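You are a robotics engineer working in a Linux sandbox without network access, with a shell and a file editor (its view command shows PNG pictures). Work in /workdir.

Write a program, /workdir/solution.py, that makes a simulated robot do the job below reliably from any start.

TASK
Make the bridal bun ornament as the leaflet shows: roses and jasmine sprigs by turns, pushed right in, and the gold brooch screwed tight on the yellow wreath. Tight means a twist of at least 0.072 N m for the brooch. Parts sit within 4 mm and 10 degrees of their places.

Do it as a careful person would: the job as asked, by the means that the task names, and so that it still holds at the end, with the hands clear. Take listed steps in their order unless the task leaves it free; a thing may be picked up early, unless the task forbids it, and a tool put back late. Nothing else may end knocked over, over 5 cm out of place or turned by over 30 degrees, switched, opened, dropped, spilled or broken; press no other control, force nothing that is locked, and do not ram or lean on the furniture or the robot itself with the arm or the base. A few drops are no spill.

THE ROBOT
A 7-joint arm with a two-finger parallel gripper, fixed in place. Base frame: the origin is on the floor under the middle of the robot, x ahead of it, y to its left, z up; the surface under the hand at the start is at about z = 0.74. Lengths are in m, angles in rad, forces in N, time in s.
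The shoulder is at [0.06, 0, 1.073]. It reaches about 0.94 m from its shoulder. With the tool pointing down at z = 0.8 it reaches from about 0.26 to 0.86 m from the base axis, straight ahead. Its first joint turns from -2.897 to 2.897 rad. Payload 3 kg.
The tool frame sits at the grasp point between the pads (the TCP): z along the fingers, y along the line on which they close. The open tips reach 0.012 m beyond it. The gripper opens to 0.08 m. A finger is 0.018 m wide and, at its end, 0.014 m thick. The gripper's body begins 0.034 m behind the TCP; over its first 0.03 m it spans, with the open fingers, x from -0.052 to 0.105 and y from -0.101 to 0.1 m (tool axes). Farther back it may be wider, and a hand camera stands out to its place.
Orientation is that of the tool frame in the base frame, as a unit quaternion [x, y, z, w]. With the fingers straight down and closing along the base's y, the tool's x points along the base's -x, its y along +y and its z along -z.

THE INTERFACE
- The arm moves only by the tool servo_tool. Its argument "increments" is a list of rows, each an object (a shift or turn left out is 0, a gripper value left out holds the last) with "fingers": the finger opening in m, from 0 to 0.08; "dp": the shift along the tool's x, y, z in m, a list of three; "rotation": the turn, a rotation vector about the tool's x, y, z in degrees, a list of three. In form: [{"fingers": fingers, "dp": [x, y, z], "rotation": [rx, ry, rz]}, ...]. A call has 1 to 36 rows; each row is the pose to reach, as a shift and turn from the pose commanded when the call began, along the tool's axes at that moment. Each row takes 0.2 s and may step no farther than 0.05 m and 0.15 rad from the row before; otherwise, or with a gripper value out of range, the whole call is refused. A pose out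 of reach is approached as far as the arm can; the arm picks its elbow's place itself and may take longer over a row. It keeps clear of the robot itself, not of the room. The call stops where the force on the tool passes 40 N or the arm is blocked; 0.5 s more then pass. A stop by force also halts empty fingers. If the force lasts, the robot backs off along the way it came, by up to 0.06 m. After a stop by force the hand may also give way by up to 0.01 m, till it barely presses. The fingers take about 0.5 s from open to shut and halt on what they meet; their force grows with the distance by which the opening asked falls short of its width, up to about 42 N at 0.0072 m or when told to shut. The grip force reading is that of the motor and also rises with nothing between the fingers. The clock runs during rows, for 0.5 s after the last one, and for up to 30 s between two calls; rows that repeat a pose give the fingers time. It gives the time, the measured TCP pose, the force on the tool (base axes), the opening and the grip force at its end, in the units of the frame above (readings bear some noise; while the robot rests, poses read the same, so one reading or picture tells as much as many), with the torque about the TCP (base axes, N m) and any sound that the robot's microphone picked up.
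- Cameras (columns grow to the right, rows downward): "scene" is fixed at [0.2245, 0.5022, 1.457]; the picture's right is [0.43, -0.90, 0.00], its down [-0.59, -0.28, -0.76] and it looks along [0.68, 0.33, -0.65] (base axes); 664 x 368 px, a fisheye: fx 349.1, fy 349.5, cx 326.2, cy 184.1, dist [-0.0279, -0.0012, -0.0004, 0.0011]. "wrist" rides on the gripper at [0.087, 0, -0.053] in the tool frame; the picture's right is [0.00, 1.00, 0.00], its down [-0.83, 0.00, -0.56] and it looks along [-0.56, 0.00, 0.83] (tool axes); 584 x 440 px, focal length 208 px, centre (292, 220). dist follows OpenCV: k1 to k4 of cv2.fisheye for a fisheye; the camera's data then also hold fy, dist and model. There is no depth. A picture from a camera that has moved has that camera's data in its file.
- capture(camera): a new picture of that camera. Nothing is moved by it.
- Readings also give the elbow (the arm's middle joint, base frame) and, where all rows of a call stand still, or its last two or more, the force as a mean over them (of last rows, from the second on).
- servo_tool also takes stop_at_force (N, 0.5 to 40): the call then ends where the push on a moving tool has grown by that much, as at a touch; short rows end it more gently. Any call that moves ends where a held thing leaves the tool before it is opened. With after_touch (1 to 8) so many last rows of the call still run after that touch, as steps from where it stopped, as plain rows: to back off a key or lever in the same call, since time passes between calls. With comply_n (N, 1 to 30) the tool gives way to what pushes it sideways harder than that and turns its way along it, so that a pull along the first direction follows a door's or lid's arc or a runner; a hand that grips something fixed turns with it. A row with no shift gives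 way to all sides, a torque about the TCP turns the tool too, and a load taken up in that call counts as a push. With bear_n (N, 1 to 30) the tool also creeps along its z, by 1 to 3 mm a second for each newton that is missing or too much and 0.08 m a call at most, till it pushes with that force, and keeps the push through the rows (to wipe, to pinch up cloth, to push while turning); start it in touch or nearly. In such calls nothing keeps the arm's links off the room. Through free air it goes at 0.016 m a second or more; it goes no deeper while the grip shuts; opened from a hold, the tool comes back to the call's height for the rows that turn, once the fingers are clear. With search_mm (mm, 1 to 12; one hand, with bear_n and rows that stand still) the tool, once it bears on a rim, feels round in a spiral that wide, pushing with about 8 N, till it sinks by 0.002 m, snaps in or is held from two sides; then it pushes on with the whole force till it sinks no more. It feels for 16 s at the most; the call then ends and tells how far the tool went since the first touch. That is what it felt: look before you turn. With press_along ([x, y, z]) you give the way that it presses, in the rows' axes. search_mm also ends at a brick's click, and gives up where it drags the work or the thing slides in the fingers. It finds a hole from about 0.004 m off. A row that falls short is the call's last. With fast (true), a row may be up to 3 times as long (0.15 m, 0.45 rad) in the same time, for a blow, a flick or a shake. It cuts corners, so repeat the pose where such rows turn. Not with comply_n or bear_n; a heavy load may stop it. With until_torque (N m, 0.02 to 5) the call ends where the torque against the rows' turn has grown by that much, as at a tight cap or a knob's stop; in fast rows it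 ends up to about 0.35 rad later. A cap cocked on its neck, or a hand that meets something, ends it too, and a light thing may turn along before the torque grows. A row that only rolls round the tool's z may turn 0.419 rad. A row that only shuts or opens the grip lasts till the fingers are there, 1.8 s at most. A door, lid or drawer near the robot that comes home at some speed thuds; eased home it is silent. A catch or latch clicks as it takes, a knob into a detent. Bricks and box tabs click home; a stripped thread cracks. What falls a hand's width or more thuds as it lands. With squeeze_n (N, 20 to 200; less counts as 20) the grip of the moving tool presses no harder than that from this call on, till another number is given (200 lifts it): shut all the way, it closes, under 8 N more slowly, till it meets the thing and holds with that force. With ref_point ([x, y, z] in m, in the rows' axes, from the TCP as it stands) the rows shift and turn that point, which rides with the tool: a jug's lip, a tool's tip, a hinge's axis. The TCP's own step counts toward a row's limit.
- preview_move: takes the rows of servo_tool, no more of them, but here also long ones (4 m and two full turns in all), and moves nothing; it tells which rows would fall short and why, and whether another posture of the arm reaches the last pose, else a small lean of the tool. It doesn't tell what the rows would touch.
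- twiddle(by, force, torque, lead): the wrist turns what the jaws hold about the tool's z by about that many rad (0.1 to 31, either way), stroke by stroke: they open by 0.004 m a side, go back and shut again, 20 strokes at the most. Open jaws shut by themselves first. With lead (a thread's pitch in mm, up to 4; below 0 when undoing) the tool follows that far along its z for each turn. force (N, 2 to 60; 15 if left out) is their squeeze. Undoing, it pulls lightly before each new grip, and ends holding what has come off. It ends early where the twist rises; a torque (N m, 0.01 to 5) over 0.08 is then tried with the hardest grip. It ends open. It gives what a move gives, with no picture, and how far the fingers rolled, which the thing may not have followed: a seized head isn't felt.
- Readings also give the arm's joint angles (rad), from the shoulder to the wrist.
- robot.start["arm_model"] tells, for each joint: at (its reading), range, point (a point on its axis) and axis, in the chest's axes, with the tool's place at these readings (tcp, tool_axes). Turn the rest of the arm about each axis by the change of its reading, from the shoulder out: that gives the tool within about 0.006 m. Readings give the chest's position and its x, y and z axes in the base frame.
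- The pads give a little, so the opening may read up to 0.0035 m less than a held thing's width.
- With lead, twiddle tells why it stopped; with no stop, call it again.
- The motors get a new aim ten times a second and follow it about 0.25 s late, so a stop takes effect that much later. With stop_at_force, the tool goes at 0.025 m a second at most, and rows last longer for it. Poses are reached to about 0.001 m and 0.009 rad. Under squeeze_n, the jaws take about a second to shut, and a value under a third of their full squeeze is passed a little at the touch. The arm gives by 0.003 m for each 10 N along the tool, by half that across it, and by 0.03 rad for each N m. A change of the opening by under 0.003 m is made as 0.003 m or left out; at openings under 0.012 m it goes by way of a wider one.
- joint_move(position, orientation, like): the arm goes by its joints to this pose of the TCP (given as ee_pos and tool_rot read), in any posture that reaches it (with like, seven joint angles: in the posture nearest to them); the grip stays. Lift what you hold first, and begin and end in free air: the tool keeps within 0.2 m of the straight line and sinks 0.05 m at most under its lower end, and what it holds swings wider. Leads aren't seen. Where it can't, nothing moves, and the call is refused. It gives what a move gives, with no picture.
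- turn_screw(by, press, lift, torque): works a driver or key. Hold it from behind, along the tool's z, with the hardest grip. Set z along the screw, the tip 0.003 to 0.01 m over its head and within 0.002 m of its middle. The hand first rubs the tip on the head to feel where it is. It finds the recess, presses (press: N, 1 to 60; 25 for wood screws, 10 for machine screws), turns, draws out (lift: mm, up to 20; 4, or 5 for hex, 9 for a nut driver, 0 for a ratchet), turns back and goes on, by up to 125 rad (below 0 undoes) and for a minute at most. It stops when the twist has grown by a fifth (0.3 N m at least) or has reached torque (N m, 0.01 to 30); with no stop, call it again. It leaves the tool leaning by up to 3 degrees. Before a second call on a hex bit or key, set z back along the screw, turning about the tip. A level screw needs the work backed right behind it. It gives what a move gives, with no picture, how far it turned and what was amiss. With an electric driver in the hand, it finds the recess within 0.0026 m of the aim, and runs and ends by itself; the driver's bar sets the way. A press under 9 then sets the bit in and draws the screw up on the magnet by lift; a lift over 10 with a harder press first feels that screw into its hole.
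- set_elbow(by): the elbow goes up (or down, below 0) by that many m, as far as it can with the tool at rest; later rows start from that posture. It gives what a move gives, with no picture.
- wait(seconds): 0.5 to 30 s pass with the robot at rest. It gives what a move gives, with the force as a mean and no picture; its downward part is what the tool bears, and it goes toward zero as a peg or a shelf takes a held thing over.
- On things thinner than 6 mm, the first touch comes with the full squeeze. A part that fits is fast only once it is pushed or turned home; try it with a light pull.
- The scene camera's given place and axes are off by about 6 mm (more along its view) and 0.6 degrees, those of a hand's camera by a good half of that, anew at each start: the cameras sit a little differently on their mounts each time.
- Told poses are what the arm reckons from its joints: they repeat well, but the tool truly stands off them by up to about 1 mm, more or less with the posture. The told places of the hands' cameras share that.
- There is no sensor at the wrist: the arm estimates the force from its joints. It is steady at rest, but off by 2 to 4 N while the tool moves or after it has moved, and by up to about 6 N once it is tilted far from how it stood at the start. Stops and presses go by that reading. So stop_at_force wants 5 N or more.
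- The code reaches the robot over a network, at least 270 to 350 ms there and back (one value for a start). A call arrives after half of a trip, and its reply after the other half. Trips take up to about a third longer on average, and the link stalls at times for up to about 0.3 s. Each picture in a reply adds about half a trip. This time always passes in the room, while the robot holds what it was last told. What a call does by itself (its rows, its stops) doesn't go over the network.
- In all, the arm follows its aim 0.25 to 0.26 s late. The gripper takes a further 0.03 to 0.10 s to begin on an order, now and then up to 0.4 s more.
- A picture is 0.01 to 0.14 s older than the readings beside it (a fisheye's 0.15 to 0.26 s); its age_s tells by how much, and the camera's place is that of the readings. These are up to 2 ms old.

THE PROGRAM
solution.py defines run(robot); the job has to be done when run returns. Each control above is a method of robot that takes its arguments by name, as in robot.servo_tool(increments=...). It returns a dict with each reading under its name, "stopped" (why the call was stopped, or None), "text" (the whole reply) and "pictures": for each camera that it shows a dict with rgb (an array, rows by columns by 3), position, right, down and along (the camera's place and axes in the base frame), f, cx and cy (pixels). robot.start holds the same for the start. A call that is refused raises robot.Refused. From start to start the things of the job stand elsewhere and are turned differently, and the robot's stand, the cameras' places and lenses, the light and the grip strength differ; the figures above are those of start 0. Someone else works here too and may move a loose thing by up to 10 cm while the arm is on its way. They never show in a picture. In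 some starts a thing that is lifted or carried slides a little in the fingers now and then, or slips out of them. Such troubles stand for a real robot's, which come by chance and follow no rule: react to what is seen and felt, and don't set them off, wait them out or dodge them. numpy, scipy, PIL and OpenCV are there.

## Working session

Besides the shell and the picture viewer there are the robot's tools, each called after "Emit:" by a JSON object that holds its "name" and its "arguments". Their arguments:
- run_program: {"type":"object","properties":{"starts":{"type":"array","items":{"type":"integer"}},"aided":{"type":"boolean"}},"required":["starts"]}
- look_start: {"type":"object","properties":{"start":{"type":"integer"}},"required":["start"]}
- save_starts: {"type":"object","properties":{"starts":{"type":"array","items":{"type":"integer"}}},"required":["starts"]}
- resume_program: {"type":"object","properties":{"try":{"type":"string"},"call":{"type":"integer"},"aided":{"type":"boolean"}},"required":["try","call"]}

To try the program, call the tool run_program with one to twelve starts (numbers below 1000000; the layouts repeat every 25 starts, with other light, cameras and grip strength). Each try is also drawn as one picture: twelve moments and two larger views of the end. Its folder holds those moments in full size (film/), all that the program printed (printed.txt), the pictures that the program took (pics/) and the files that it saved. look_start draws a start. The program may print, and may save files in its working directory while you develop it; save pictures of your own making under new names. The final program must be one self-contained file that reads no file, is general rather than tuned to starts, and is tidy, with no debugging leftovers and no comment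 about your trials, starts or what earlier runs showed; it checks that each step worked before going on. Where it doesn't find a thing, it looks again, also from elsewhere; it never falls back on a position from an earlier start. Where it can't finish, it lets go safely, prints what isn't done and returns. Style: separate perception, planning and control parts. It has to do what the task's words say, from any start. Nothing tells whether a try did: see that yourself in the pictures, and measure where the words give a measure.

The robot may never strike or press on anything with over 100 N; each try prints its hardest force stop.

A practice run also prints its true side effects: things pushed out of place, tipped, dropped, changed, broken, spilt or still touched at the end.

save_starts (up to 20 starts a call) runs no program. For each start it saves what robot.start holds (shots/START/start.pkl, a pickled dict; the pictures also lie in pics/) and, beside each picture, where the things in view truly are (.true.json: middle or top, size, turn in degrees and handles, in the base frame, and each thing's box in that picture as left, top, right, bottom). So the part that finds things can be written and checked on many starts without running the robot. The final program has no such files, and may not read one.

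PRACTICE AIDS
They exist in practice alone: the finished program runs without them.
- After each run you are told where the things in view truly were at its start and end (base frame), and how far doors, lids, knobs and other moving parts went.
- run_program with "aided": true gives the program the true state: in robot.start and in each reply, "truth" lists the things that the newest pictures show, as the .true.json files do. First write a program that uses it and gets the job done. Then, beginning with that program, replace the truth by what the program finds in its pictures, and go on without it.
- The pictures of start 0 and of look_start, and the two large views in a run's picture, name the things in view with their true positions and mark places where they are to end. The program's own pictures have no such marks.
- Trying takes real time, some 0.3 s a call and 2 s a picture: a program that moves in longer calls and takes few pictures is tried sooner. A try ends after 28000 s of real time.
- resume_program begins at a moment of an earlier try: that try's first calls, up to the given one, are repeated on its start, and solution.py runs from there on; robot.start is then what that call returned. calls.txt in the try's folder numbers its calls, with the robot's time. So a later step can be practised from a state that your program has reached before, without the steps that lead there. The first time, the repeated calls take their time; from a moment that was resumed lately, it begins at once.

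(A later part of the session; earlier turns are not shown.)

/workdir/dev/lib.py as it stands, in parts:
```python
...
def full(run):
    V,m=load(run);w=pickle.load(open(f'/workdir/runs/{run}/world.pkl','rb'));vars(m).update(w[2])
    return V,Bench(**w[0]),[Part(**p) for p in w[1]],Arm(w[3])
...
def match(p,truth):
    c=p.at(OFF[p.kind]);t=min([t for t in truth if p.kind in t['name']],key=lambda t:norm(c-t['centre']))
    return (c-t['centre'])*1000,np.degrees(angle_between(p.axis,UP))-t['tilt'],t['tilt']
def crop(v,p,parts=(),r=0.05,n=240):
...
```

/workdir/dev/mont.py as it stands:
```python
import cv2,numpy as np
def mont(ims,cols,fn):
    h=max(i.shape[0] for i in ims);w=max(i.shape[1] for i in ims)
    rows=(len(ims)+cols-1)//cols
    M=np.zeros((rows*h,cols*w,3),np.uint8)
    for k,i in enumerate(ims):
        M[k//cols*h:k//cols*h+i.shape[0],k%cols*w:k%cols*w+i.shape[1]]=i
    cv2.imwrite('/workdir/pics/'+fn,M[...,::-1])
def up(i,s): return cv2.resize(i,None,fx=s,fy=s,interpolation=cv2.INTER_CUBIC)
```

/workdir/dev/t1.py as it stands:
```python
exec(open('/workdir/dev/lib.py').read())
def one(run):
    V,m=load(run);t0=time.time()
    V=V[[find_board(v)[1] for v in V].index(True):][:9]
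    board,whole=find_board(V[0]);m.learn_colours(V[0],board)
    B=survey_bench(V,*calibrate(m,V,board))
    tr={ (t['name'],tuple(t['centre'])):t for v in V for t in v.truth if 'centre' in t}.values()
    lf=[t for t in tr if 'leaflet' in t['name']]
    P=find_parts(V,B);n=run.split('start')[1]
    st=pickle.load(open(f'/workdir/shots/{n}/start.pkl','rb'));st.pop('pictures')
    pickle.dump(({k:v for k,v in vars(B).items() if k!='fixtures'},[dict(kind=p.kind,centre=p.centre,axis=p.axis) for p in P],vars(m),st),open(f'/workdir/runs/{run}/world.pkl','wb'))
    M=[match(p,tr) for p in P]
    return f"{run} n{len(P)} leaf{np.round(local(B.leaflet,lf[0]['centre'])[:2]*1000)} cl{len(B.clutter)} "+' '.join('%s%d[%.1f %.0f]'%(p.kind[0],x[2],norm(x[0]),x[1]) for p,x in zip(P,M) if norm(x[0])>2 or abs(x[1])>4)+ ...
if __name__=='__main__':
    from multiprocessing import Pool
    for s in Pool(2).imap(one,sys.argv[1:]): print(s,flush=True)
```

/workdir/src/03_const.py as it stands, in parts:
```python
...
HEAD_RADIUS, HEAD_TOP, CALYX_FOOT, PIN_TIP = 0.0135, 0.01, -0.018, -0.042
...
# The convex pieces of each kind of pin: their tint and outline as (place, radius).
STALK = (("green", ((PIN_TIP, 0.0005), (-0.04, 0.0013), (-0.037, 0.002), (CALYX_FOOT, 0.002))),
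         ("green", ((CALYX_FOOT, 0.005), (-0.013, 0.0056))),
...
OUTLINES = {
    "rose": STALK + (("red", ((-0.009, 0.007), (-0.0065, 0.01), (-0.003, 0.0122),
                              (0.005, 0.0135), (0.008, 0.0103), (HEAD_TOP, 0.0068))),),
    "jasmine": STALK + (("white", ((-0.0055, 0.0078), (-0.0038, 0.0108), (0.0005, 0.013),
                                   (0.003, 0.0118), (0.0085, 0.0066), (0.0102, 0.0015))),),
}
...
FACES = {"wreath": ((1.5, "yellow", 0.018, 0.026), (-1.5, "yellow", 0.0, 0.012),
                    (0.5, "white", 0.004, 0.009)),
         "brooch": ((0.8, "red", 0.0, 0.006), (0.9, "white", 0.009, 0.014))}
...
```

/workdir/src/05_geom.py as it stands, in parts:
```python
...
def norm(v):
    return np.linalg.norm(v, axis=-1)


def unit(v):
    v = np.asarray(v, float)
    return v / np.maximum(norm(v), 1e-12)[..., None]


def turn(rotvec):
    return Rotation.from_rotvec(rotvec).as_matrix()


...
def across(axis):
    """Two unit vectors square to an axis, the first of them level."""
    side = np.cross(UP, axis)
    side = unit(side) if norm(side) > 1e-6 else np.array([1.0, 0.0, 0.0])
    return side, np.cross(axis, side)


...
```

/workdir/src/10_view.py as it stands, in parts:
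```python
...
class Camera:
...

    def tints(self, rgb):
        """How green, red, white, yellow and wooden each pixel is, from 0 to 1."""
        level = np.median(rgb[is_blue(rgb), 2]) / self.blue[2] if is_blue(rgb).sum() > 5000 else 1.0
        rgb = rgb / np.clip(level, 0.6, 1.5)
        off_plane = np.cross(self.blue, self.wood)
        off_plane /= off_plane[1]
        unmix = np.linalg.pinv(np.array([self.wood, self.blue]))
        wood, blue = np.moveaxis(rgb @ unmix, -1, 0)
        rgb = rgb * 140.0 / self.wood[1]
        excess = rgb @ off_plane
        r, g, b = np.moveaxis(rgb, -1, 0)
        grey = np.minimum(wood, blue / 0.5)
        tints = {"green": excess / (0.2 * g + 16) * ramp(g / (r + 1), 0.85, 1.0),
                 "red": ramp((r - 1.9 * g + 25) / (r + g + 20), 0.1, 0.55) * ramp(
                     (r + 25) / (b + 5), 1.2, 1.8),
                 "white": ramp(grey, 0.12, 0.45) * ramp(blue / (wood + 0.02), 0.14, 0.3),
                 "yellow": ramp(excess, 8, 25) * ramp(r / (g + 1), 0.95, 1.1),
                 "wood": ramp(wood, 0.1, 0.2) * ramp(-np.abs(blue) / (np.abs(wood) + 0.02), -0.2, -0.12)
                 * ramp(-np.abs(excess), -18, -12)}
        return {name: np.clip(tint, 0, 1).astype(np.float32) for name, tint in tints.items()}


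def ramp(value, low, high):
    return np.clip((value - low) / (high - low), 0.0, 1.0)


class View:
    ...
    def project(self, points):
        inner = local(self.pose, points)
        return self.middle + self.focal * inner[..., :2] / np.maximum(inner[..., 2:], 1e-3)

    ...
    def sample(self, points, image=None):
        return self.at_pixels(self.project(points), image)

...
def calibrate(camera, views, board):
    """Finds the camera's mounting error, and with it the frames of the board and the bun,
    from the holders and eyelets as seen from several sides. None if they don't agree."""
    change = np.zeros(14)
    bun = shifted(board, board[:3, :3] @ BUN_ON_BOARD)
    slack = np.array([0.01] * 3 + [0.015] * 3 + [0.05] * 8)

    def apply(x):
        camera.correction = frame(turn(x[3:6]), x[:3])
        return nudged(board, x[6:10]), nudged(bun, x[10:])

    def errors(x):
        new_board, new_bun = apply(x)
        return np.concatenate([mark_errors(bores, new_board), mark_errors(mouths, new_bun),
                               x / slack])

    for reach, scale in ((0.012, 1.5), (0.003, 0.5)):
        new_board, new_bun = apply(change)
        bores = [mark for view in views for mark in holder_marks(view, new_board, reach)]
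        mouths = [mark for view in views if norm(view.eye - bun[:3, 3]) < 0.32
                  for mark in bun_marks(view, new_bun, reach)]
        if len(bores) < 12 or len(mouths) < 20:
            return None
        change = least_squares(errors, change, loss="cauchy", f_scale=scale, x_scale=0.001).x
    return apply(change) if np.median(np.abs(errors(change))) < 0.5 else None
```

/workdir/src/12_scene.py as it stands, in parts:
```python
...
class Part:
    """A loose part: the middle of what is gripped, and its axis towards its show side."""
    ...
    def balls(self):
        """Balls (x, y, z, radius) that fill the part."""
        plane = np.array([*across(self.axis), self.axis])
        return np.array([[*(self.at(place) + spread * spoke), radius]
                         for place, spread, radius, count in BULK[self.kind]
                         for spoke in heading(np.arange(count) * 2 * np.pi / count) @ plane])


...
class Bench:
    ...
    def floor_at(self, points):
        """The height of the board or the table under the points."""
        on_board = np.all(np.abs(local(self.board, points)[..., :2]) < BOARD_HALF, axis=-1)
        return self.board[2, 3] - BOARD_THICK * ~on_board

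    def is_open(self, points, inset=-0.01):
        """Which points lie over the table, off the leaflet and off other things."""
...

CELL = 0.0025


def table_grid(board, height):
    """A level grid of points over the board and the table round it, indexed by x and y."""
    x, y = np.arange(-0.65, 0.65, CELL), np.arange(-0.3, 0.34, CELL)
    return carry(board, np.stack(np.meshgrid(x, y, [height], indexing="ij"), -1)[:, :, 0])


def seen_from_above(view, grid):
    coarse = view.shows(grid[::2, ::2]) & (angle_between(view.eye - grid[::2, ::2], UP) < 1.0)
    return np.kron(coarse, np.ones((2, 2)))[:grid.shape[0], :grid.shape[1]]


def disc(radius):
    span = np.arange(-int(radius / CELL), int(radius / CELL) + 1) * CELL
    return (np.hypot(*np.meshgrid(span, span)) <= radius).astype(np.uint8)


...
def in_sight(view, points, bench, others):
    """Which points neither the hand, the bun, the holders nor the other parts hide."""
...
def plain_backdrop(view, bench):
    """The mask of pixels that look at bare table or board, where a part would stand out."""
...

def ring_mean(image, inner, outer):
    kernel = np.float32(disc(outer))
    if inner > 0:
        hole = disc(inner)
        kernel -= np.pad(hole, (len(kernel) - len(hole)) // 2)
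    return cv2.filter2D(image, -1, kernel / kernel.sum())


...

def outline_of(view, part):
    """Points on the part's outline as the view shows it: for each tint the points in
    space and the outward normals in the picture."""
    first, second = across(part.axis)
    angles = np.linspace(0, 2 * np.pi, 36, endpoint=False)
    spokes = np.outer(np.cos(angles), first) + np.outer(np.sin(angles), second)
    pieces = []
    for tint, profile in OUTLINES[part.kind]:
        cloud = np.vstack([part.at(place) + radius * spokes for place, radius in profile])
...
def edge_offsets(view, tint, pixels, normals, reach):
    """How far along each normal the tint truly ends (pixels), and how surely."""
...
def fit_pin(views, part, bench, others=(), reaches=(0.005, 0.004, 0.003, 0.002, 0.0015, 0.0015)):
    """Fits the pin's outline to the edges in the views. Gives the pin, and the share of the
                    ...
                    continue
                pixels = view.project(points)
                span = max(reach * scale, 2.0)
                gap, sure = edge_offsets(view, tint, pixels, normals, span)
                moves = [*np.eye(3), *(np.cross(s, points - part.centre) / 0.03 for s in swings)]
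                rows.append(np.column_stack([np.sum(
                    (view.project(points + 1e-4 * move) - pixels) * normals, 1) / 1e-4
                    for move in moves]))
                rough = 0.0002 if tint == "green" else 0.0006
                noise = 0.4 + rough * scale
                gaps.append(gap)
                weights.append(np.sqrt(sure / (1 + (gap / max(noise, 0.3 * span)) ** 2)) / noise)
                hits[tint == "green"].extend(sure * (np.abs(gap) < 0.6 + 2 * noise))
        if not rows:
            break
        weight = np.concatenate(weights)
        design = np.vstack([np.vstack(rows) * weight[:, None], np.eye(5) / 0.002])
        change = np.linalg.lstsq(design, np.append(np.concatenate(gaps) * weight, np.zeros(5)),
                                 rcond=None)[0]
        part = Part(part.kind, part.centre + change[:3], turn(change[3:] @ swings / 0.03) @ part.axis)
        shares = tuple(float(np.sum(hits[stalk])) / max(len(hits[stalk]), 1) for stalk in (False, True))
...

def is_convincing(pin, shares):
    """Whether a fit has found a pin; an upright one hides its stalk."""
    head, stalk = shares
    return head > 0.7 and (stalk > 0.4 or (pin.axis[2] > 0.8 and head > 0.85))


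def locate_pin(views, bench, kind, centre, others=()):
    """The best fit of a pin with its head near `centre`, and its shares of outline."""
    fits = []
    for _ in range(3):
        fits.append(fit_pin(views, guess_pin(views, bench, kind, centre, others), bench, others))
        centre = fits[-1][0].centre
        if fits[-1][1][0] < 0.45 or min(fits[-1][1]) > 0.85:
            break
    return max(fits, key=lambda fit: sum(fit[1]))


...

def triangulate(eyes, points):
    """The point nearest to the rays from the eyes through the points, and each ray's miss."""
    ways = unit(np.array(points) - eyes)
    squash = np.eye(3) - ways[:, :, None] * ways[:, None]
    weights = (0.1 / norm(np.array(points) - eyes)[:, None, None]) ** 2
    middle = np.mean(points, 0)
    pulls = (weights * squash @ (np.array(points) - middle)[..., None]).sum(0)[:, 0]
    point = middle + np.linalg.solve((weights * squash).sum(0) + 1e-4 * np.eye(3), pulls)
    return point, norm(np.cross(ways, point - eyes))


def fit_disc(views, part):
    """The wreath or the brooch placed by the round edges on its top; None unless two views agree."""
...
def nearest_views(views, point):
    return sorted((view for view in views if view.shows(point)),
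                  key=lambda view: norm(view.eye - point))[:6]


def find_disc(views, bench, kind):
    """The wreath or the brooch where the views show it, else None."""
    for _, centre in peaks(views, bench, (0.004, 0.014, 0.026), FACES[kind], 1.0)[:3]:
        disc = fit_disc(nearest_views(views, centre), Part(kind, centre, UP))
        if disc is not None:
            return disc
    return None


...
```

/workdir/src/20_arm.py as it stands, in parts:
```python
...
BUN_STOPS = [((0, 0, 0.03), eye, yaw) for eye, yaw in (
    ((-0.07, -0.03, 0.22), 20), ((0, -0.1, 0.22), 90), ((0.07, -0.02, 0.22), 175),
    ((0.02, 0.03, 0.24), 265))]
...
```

View /workdir/pics/m1.png

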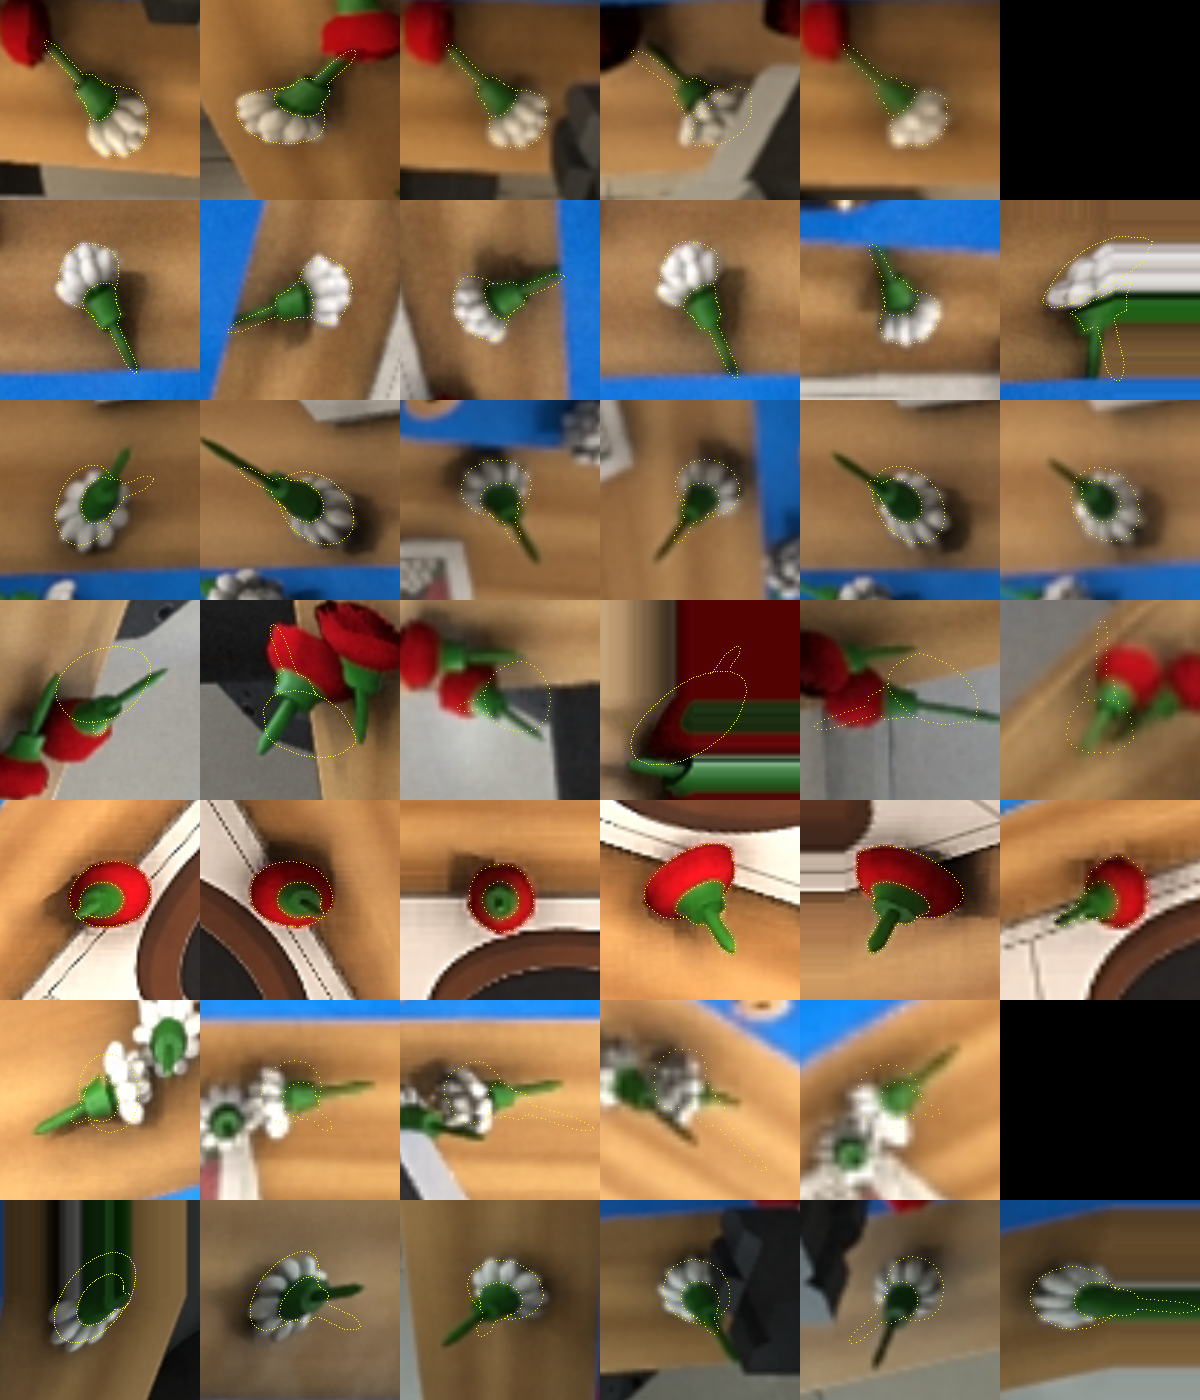

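```bash
cd /workdir && python - <<'E'
p='/workdir/src/12_scene.py';s=open(p).read()
a=s.index("def ring_mean(");b=s.index("def outline_of(")
s=s[:a]+'''def ring_mean(image, inner, outer, cell=CELL):
    kernel = np.float32(disc(outer, cell))
    if inner > 0:
        hole = disc(inner, cell)
        kernel -= np.pad(hole, (len(kernel) - len(hole)) // 2)
    return cv2.filter2D(np.float32(image), -1, kernel / kernel.sum())


class Layers:
    """The views' tints laid over each other on a few levels above the table."""

    def __init__(self, views, bench):
        self.bench, self.levels = bench, []
        for height in (-0.002, 0.012, 0.026, 0.042):
            grid = table_grid(bench.board, height)
            sums = {tint: np.zeros((2, *grid.shape[:2]), np.float32)
                    for tint in ("red", "white", "yellow", "green")}
            for view in views:
                pixels = np.float32(view.project(grid))
                weight = seen_from_above(view, grid) * unit(view.eye - grid)[..., 2] ** 4
                plain = weight * cv2.remap(plain_backdrop(view, bench), pixels, None, cv2.INTER_LINEAR)
                for tint, total in sums.items():
                    trust = weight if tint == "green" else plain
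                    total += [trust * cv2.remap(view.tints[tint], pixels, None, cv2.INTER_LINEAR), trust]
            self.levels.append((grid, sums))

    def peaks(self, pattern, least):
        """The spots where the views agree on a round pattern, best first, as (score, point).
        The pattern is a list of (weight, tint, inner radius, outer radius)."""
        found, kept = [], []
        for grid, sums in self.levels:
            score = sum(gain * ring_mean(sums[tint][0], inner, outer)
                        / np.maximum(ring_mean(sums[tint][1], inner, outer), 0.2)
                        for gain, tint, inner, outer in pattern)
            tops = np.argwhere((score == ndimage.maximum_filter(score, 7)) & (score > least))
            found += [(score[i, j], grid[i, j]) for i, j in tops]
        for score, point in sorted(found, key=lambda peak: -peak[0]):
            if self.bench.is_open(point) and all(norm((point - other)[:2]) > 0.016 for _, other in kept):
                kept.append((score, point))
        return kept


class Window:
    """A view's tints on a square round a point, to try many poses of a pin against."""
    CELL, HALF = 0.001, 60

    def __init__(self, view, bench, kind, point, others):
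        self.eye, self.span = view.eye, norm(point - view.eye)
        self.axes = np.array([*across(unit(point - view.eye)), unit(point - view.eye)])
        steps = np.arange(-self.HALF, self.HALF + 1) * self.CELL
        grid = point + np.stack(np.meshgrid(steps, steps, indexing="ij"), -1) @ self.axes[:2]
        clear = cv2.resize(np.float32(in_sight(view, grid[::3, ::3], bench, others)), grid.shape[:2])
        bloom, green, stalk = (view.sample(grid, view.tints[tint])
                               for tint in (OUTLINES[kind][-1][0], "green", "stalk"))
        plain = clear * view.sample(grid, plain_backdrop(view, bench))
        self.head = (ring_mean(clear * (np.maximum(bloom, 0.6 * green) - 0.4), 0.0, 0.01, self.CELL)
                     - 0.7 * ring_mean(plain * bloom, 0.015, 0.019, self.CELL))
        self.stalk = ndimage.gaussian_filter(clear * (np.minimum(1.5 * stalk, 1.0) - 0.3), 1.0)

    def read(self, image, inner):
        cells = np.rint(inner[..., :2] / inner[..., 2:] * self.span / self.CELL).astype(int)
        cells = np.clip(cells + self.HALF, 0, 2 * self.HALF)
        return image[cells[..., 0], cells[..., 1]]

    def support(self, centres, axes):
        """How well the tints bear out each pin."""
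        places = np.array([-0.011, -0.014, -0.017, -0.021, -0.025, -0.029, -0.033, -0.036, -0.039])
        centres, stalks = (centres - self.eye) @ self.axes.T, (axes @ self.axes.T)[:, None] * places[:, None]
        shown = (stalks[..., 2] < 0) | (norm(stalks[..., :2]) > 0.0105)
        return (self.read(self.head, centres)
                + np.mean(shown * self.read(self.stalk, centres[:, None] + stalks), axis=1))


def guess_pin(views, bench, kind, point, place, others):
    """The pin that best bears out the views and has the given place on its axis near `point`."""
    windows = [Window(view, bench, kind, point, others) for view in views]
    chance = np.random.default_rng(0)
    points, axes = point[None], UP[None]
    for scatter, swing, kept in ((0.004, 100.0, 150), (0.003, 0.2, 60), (0.002, 0.1, 25), (0.001, 0.05, 1)):
        parents = chance.integers(len(points), size=3000)
        points = points[parents] + chance.normal(0, scatter, (3000, 3))
        axes = unit(axes[parents] + chance.normal(0, swing, (3000, 3)))
        centres, tips = points - place * axes, points + (PIN_TIP - place) * axes
        sunk = (np.maximum(bench.floor_at(centres) + 0.007 - centres[:, 2], 0)
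                + np.maximum(bench.floor_at(tips) - tips[:, 2], 0))
        support = np.average([window.support(centres, axes) for window in windows], axis=0,
                             weights=[1 / window.span for window in windows])
        best = np.argsort(np.minimum(20 * sunk, 0.08) - support)[:kept]
        points, axes = points[best], axes[best]
    return Part(kind, points[0] - place * axes[0], axes[0])


'''+s[b:]
a=s.index("def locate_pin(");b=s.index("def triangulate(")
s=s[:a]+'''def locate_pin(views, bench, kind, point, place, others):
    """The pin that has the given place on its axis near `point`; None if the views show none."""
    views = nearest_views(views, point)
    if len(views) < 2:
        return None
    pin, (head, stalk) = fit_pin(views, guess_pin(views, bench, kind, point, place, others), bench, others)
    hides_stalk = pin.axis[2] > 0.8 and head > 0.85
    apart = all(norm(pin.centre - other.centre) > 0.018 for other in others)
    return pin if apart and head > 0.65 and (stalk > 0.5 or hides_stalk) else None


def find_pins(views, layers, discs):
    """The loose pins that the views show, found by their heads or else by their calyxes."""
    leads, pins = [], []
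    for kind, pieces in OUTLINES.items():
        tint = pieces[-1][0]
        pattern = [(1.0, tint, 0.0, 0.009), (-0.8, tint, 0.018, 0.023), (0.5, "green", 0.0, 0.007)]
        leads += [(score, kind, point, 0.0) for score, point in layers.peaks(pattern, 0.45)[:14]]
    leads.sort(key=lambda lead: -lead[0])
    calyxes = layers.peaks([(1.0, "green", 0.0, 0.004), (-1.0, "green", 0.012, 0.018)], 0.3)[:16]
    leads += [(score, kind, point, -0.014) for score, point in calyxes for kind in OUTLINES]
    for _, kind, point, place in leads:
        known = discs + pins
        explained = any(np.any(norm(part.balls[:, :3] - point) < part.balls[:, 3] + 0.006) for part in known)
        if not explained and norm((point - layers.bench.bun[:3, 3])[:2]) > 0.07:
            pin = locate_pin(views, layers.bench, kind, point, place, known)
            pins += [] if pin is None else [pin]
    return pins


'''+s[b:]
a=s.index("def is_convincing(");b=s.index("def locate_pin(")
s=s[:a]+s[b:]
a=s.index("def find_disc(")
s=s[:a]+'''def find_disc(views, layers, kind):
    """The wreath or the brooch where the views show it, else None."""
    for _, centre in layers.peaks(FACES[kind], 1.0)[:3]:
        part = fit_disc(nearest_views(views, centre), Part(kind, centre, UP))
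        if part is not None:
            return part
    return None


def find_parts(views, bench):
    """All the loose parts that the views show, apart from those on the bun."""
    layers = Layers(views, bench)
    discs = [part for part in (find_disc(views, layers, kind) for kind in FACES) if part is not None]
    return discs + find_pins(views, layers, discs)
'''
s=s.replace('''def disc(radius):
    span = np.arange(-int(radius / CELL), int(radius / CELL) + 1) * CELL''','''def disc(radius, cell=CELL):
    span = np.arange(-int(radius / cell), int(radius / cell) + 1) * cell''')
s=s.replace('rough = 0.0002 if tint == "green"','rough = 0.0002 if tint == "stalk"').replace('hits[tint == "green"]','hits[tint == "stalk"]')
open(p,'w').write(s)
p='/workdir/src/03_const.py';s=open(p).read()
s=s.replace('("green", ((','("stalk", ((')
open(p,'w').write(s)
p='/workdir/src/10_view.py';s=open(p).read()
s=s.replace('''        rgb = rgb / np.clip(level, 0.6, 1.5)
''','''        rgb = self.unclipped(rgb) / np.clip(level, 0.6, 1.5)
''')
s=s.replace('''    def tints(self, rgb):
        """How green, red, white, yellow and wooden each pixel is, from 0 to 1."""''','''    def unclipped(self, rgb):
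        """The picture with the red restored where brightly lit wood has run out of it."""
        red, green, blue = np.moveaxis(rgb, -1, 0)
        wooden = (red > 242) & (np.abs(blue / (green + 1) - self.wood[2] / self.wood[1]) < 0.16)
        red = np.where(wooden, np.maximum(red, green * self.wood[0] / self.wood[1]), red)
        return np.stack([red, green, blue], -1)

    def tints(self, rgb):
        """How green, red, white, yellow and wooden each pixel is, from 0 to 1, and how like a
        stalk: green, or else a thin dark line, as a stem shows from afar."""''')
s=s.replace('''        return {name: np.clip(tint''','''        round_it = cv2.morphologyEx(np.float32(r + b), cv2.MORPH_CLOSE, np.ones((5, 5)))
        thin = ramp(1 - (r + b + 20) / (round_it + 20), 0.15, 0.5) * (1 - tints["white"])
        tints["stalk"] = np.maximum(tints["green"], 0.6 * thin)
        return {name: np.clip(tint''')
s=s.replace("[0.015] * 3 + [0.05] * 8)","[0.015] * 3 + [0.05, 0.05, 0.002, 0.05] * 2)")
open(p,'w').write(s)
p='/workdir/src/20_arm.py';s=open(p).read()
s=s.replace("((-0.07, -0.03, 0.22), 20), ((0, -0.1, 0.22), 90)","((-0.02, -0.01, 0.22), 20), ((0, -0.14, 0.2), 90)")
open(p,'w').write(s)
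E
OMP_NUM_THREADS=1 OPENBLAS_NUM_THREADS=1 python dev/t1.py $(cat dev/all.txt)
```

```text
009_start0 n11 leaf[ 0. 95.] cl29 j72[2.0 4] 17s
008_start1 n12 leaf[ 2. 96.] cl37 j180[4.2 -12] 17s
008_start2 n12 leaf[ 2. 95.] cl38 j180[2.0 -10] r90[6.0 -9] 11s
008_start3 n12 leaf[21. 94.] cl35 j0[3.1 9] 11s
008_start4 n12 leaf[ 2. 95.] cl19 r72[5.5 28] j180[2.3 -10] j90[1.1 -4] 8s
008_start5 n12 leaf[ 1. 94.] cl40 j71[7.1 41] 8s
008_start6 n12 leaf[ 1. 95.] cl20 j180[2.9 -15] 8s
008_start7 n12 leaf[-1. 94.] cl34 r72[2.3 -1] j0[2.5 9] j180[2.0 -1] 8s
010_start8 n12 leaf[ 1. 95.] cl37  7s
010_start9 n12 leaf[-0. 94.] cl0  10s
010_start10 n11 leaf[ 2. 95.] cl19  8s
010_start11 n12 leaf[ 1. 95.] cl30 j0[2.2 7] j0[1.9 6] 9s
010_start12 n12 leaf[-1. 94.] cl33  8s
010_start13 n12 leaf[ 1. 94.] cl29  8s
010_start14 n12 leaf[ 1. 95.] cl26  8s
010_start15 n12 leaf[-1. 94.] cl0 j0[1.9 7] 8s
010_start16 n12 leaf[-0. 96.] cl42  9s
011_start17 n12 leaf[ 1. 95.] cl23 j0[0.7 5] 8s
011_start18 n12 leaf[ 1. 94.] cl13 r54[24.8 32] j0[1.2 5] 9s
011_start19 n13 leaf[ 2. 93.] cl0 j0[2.0 6] j180[2.0 -0] j90[3.0 2] j72[55.0 -6] 7s
011_start20 n12 leaf[ 1. 92.] cl0  8s
011_start21 n12 leaf[-6. 94.] cl33 j138[2.1 0] 9s
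011_start22 n12 leaf[-1. 95.] cl26 j0[1.5 5] 8s
011_start23 n12 leaf[-0. 94.] cl0 j0[1.6 5] 7s
011_start24 n12 leaf[ 1. 95.] cl33 j90[0.4 -4] 8s
```

```bash
cd /workdir && cat > dev/t4.py <<'E'
exec(open('/workdir/dev/lib.py').read())
ims=[];_f=fit_pin;R=[]
def fit_pin(views,part,*a,**k):
    r=_f(views,part,*a,**k);R.append((views,part,*r));return r
for run in sys.argv[1:]:
    V,B,P,arm=full(run);R.clear();P=find_parts(V,B)
    tr={ (t['name'],tuple(t['centre'])):t for v in V for t in v.truth if 'centre' in t}.values()
    show=[r for r in R if any(r[2] is p for p in P) and (norm(match(r[2],tr)[0])>4 or abs(match(r[2],tr)[1])>11)]
    for t in tr:
        kind=t['name'].split()[0]
        if kind in PIN_KINDS and min(norm(p.at(-.016)-t['centre']) for p in P if p.kind==kind)>0.01:
            show+=[r for r in R if r[2].kind==kind and norm(r[2].at(-.016)-t['centre'])<0.02][:1];print('missed',run,kind,t['tilt'])
    for N,g,p,sh in show:
        print(run,p.kind,np.round(sh,2),'guess',np.round(match(g,tr)[0],1),round(match(g,tr)[1]),'fit',np.round(match(p,tr)[0],1),round(match(p,tr)[1]))
        row=[crop(v,p.at(-.01),[p],.04,160) for v in N];ims+=row+[row[0]*0]*(6-len(row))
mont(ims,6,'m1.png')
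E
python dev/t4.py 009_start0 008_start{2,4,5,6} 010_start10 011_start{18,19}
```

```text
008_start2 rose [0.69 0.65] guess [-5.1 23.3 17.7] -17 fit [-1.9  4.6  3.2] -9
008_start4 rose [0.86 0.62] guess [ 1.3  3.  10.7] 35 fit [0.1 2.  5.2] 28
008_start5 jasmine [0.81 0.77] guess [0.2 6.6 8.5] 55 fit [0.2 2.6 6.6] 41
008_start6 jasmine [0.84 0.88] guess [-1.7  9.  -0.9] -29 fit [-0.2  2.1 -1.9] -15
missed 011_start18 rose 54
011_start18 rose [0.79 0.59] guess [23.7 -2.9  8.9] 34 fit [23.4 -2.4  7.9] 32
011_start19 jasmine [1.   0.92] guess [-38.1  11.9  40. ] -15 fit [-37.4  11.2  38.8] -6
```

View /workdir/pics/m1.png

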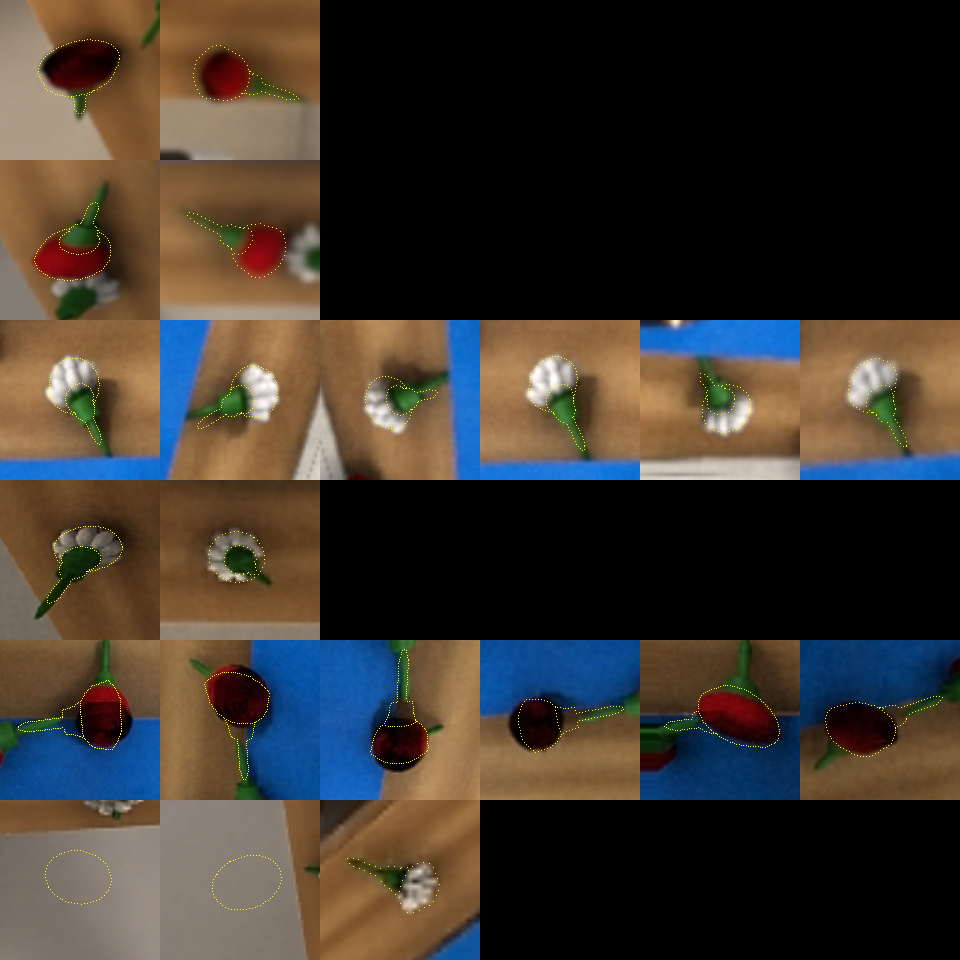

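```bash
cd /workdir && python - <<'E'
p='/workdir/src/12_scene.py';s=open(p).read()
a=s.index("        self.head = (ring_mean");b=s.index("    def read(self")
s=s[:a]+'''        beyond = 0.7 * ring_mean(plain * bloom, 0.015, 0.019, self.CELL)
        self.head = ring_mean(clear * (bloom - 0.4), 0.0, 0.011, self.CELL) - beyond
        self.head_cover = ring_mean(clear * green, 0.0, 0.011, self.CELL)
        self.calyx = ring_mean(clear * (green - 0.3), 0.0, 0.005, self.CELL)
        stalk = clear * np.minimum(1.5 * stalk, 1.0)
        self.stem = (ndimage.gaussian_filter(stalk - 0.15 * clear, 1.0)
                     - ring_mean(stalk, 0.003, 0.005, self.CELL))

'''+s[b:]
a=s.index("        places = np.array([-0.011");b=s.index("def guess_pin(")
s=s[:a]+'''        places = np.array([-0.014, -0.023, -0.026, -0.029, -0.032, -0.035, -0.038, -0.04])
        centres, axes = (centres - self.eye) @ self.axes.T, axes @ self.axes.T
        stalks = axes[:, None] * places[:, None]
        shown = (stalks[..., 2] < 0) | (norm(stalks[..., :2]) > 0.0115)
        stem = np.mean(shown[:, 1:] * self.read(self.stem, centres[:, None] + stalks[:, 1:]), axis=1)
        calyx = shown[:, 0] * self.read(self.calyx, centres + stalks[:, 0])
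        head = self.read(self.head, centres) + ramp(axes[:, 2], 0.3, 1) * self.read(self.head_cover, centres)
        return head + 0.6 * calyx + norm(axes[:, :2]) * stem


'''+s[b:]
a=s.index("def fit_pin(");b=s.index("def find_pins(")
s=s[:a]+'''def outline_gaps(view, part, bench, others, reach):
    """How the edges in a view bear on a pin's pose, for each piece of its outline that shows:
    (is it the stalk, how each point moves with the pose, its gap, its weight, its agreement)."""
    scale = view.focal / norm(view.eye - part.centre)
    for tint, points, normals in outline_of(view, part):
        clear = in_sight(view, points, bench, others) if len(points) else np.zeros(0, bool)
        if tint == "white":
            clear &= view.sample(points, plain_backdrop(view, bench)) > 0.9
        if clear.any():
            points, normals = points[clear], normals[clear]
            pixels, span = view.project(points), max(reach * scale, 2.0)
            gaps, sure = edge_offsets(view, tint, pixels, normals, span)
            moves = [*np.eye(3), *(np.cross(swing, points - part.centre) / SWING_ARM
                                   for swing in across(part.axis))]
            slopes = np.column_stack([np.sum((view.project(points + 1e-4 * move) - pixels) * normals, 1)
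                                      for move in moves]) / 1e-4
            noise = 0.4 + (0.0002 if tint == "stalk" else 0.0006) * scale
            weights = np.sqrt(sure / (1 + (gaps / max(noise, 0.4 * span)) ** 2)) / noise
            yield tint == "stalk", slopes, gaps, weights, sure * (np.abs(gaps) < 0.6 + 2 * noise)


def fit_pin(views, part, bench, others=(), leash=(1.0, 1.0), reaches=(5, 5, 4, 3, 2, 1.5, 1.5)):
    """Fits a pin's outline to the edges in the views, within `reaches` (mm) of it. `leash` says
    how readily it shifts and swings from where it is. Gives the pin, the shares of the head's
    and the stalk's outline that were found, and the number of views that bear it out."""
    first, shares, witnesses = part, [0.0, 0.0], 0
    for reach in reaches:
        pieces = [list(outline_gaps(view, part, bench, others, reach / 1000)) for view in views]
        if not any(pieces):
            break
        is_stalk, slopes, gaps, weights, hits = zip(*sum(pieces, []))
        swings = np.array(across(part.axis))
        strayed = np.append(part.centre - first.centre,
                            swings @ np.cross(first.axis, part.axis) * SWING_ARM)
        weights, pull = np.concatenate(weights), 1 / np.repeat(leash, (3, 2))
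        design = np.vstack([np.vstack(slopes) * weights[:, None], np.diag(pull), np.eye(5) / 0.003])
        wanted = np.concatenate([np.concatenate(gaps) * weights, -pull * strayed, np.zeros(5)])
        change = np.linalg.lstsq(design, wanted, rcond=None)[0]
        part = Part(part.kind, part.centre + change[:3], turn(change[3:] @ swings / SWING_ARM) @ part.axis)
        is_stalk, hits = np.repeat(is_stalk, list(map(len, hits))), np.concatenate(hits)
        shares = [hits[mask].sum() / max(mask.sum(), 1) for mask in (~is_stalk, is_stalk)]
        witnesses = sum(sum(piece[4].sum() for piece in seen) * norm(view.eye - part.centre) / view.focal > 0.015
                        for view, seen in zip(views, pieces))
    return part, *shares, witnesses


def locate_pin(views, bench, kind, point, place, others):
    """The pin that has the given place on its axis near `point`; None if the views show none."""
    views = nearest_views(views, point)
    if len(views) < 2:
        return None
    guess = guess_pin(views, bench, kind, point, place, others)
    pin, head, stalk, witnesses = fit_pin(views, guess, bench, others)
    if pin.axis[2] > 0.94 and head > 0.85:
        pin, stalk = fit_pin(views, replace(pin, axis=UP), bench, others, (1.0, 1e-6), (2, 1.5))[0], 1.0
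    apart = all(norm(pin.centre - other.centre) > 0.018 for other in others)
    return pin if apart and witnesses > 1 and head > 0.65 and stalk > 0.6 else None


'''+s[b:]
s=s.replace("CELL = 0.0025\n","CELL, SWING_ARM = 0.0025, 0.03\n")
s=s.replace('''    for _, centre in layers.peaks(FACES[kind], 1.0)[:3]:
        part = fit_disc(nearest_views(views, centre), Part(kind, centre, UP))
''','''    for (_, centre), rise in product(layers.peaks(FACES[kind], 1.0)[:3], (0.0, 0.007, -0.006)):
        part = fit_disc(nearest_views(views, centre), Part(kind, centre + rise * UP, UP))
''')
open(p,'w').write(s)
E
sed -i 's/R.append((views,part,\*r))/R.append((views,part,r[0],r[1:]))/' dev/t4.py
OMP_NUM_THREADS=1 OPENBLAS_NUM_THREADS=1 python dev/t1.py $(cat dev/all.txt) | sed 's/leaf.*cl[0-9]*//' | cut -c10- | tr '\n' ';'
```

```text
0 n12   9s;1 n12  j180[2.7 -4] j72[1.6 9] 9s;2 n11   9s;3 n12   9s;4 n12  j90[2.1 2] 9s;5 n12  j71[3.9 22] 9s;6 n12   9s;7 n12  r72[2.3 -1] j180[2.1 -1] 9s;8 n12   8s;9 n12   11s;10 n12   8s;11 n12   10s;12 n12   8s;13 n12   9s;14 n12  j90[2.1 -2] 8s;15 n12   9s;16 n12   9s;17 n12   8s;18 n12   9s;19 n12  j180[2.1 -0] j90[3.6 4] 7s;20 n12   9s;21 n12   10s;22 n12   9s;23 n12   8s;24 n12  j90[0.4 -5] 9s;
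```

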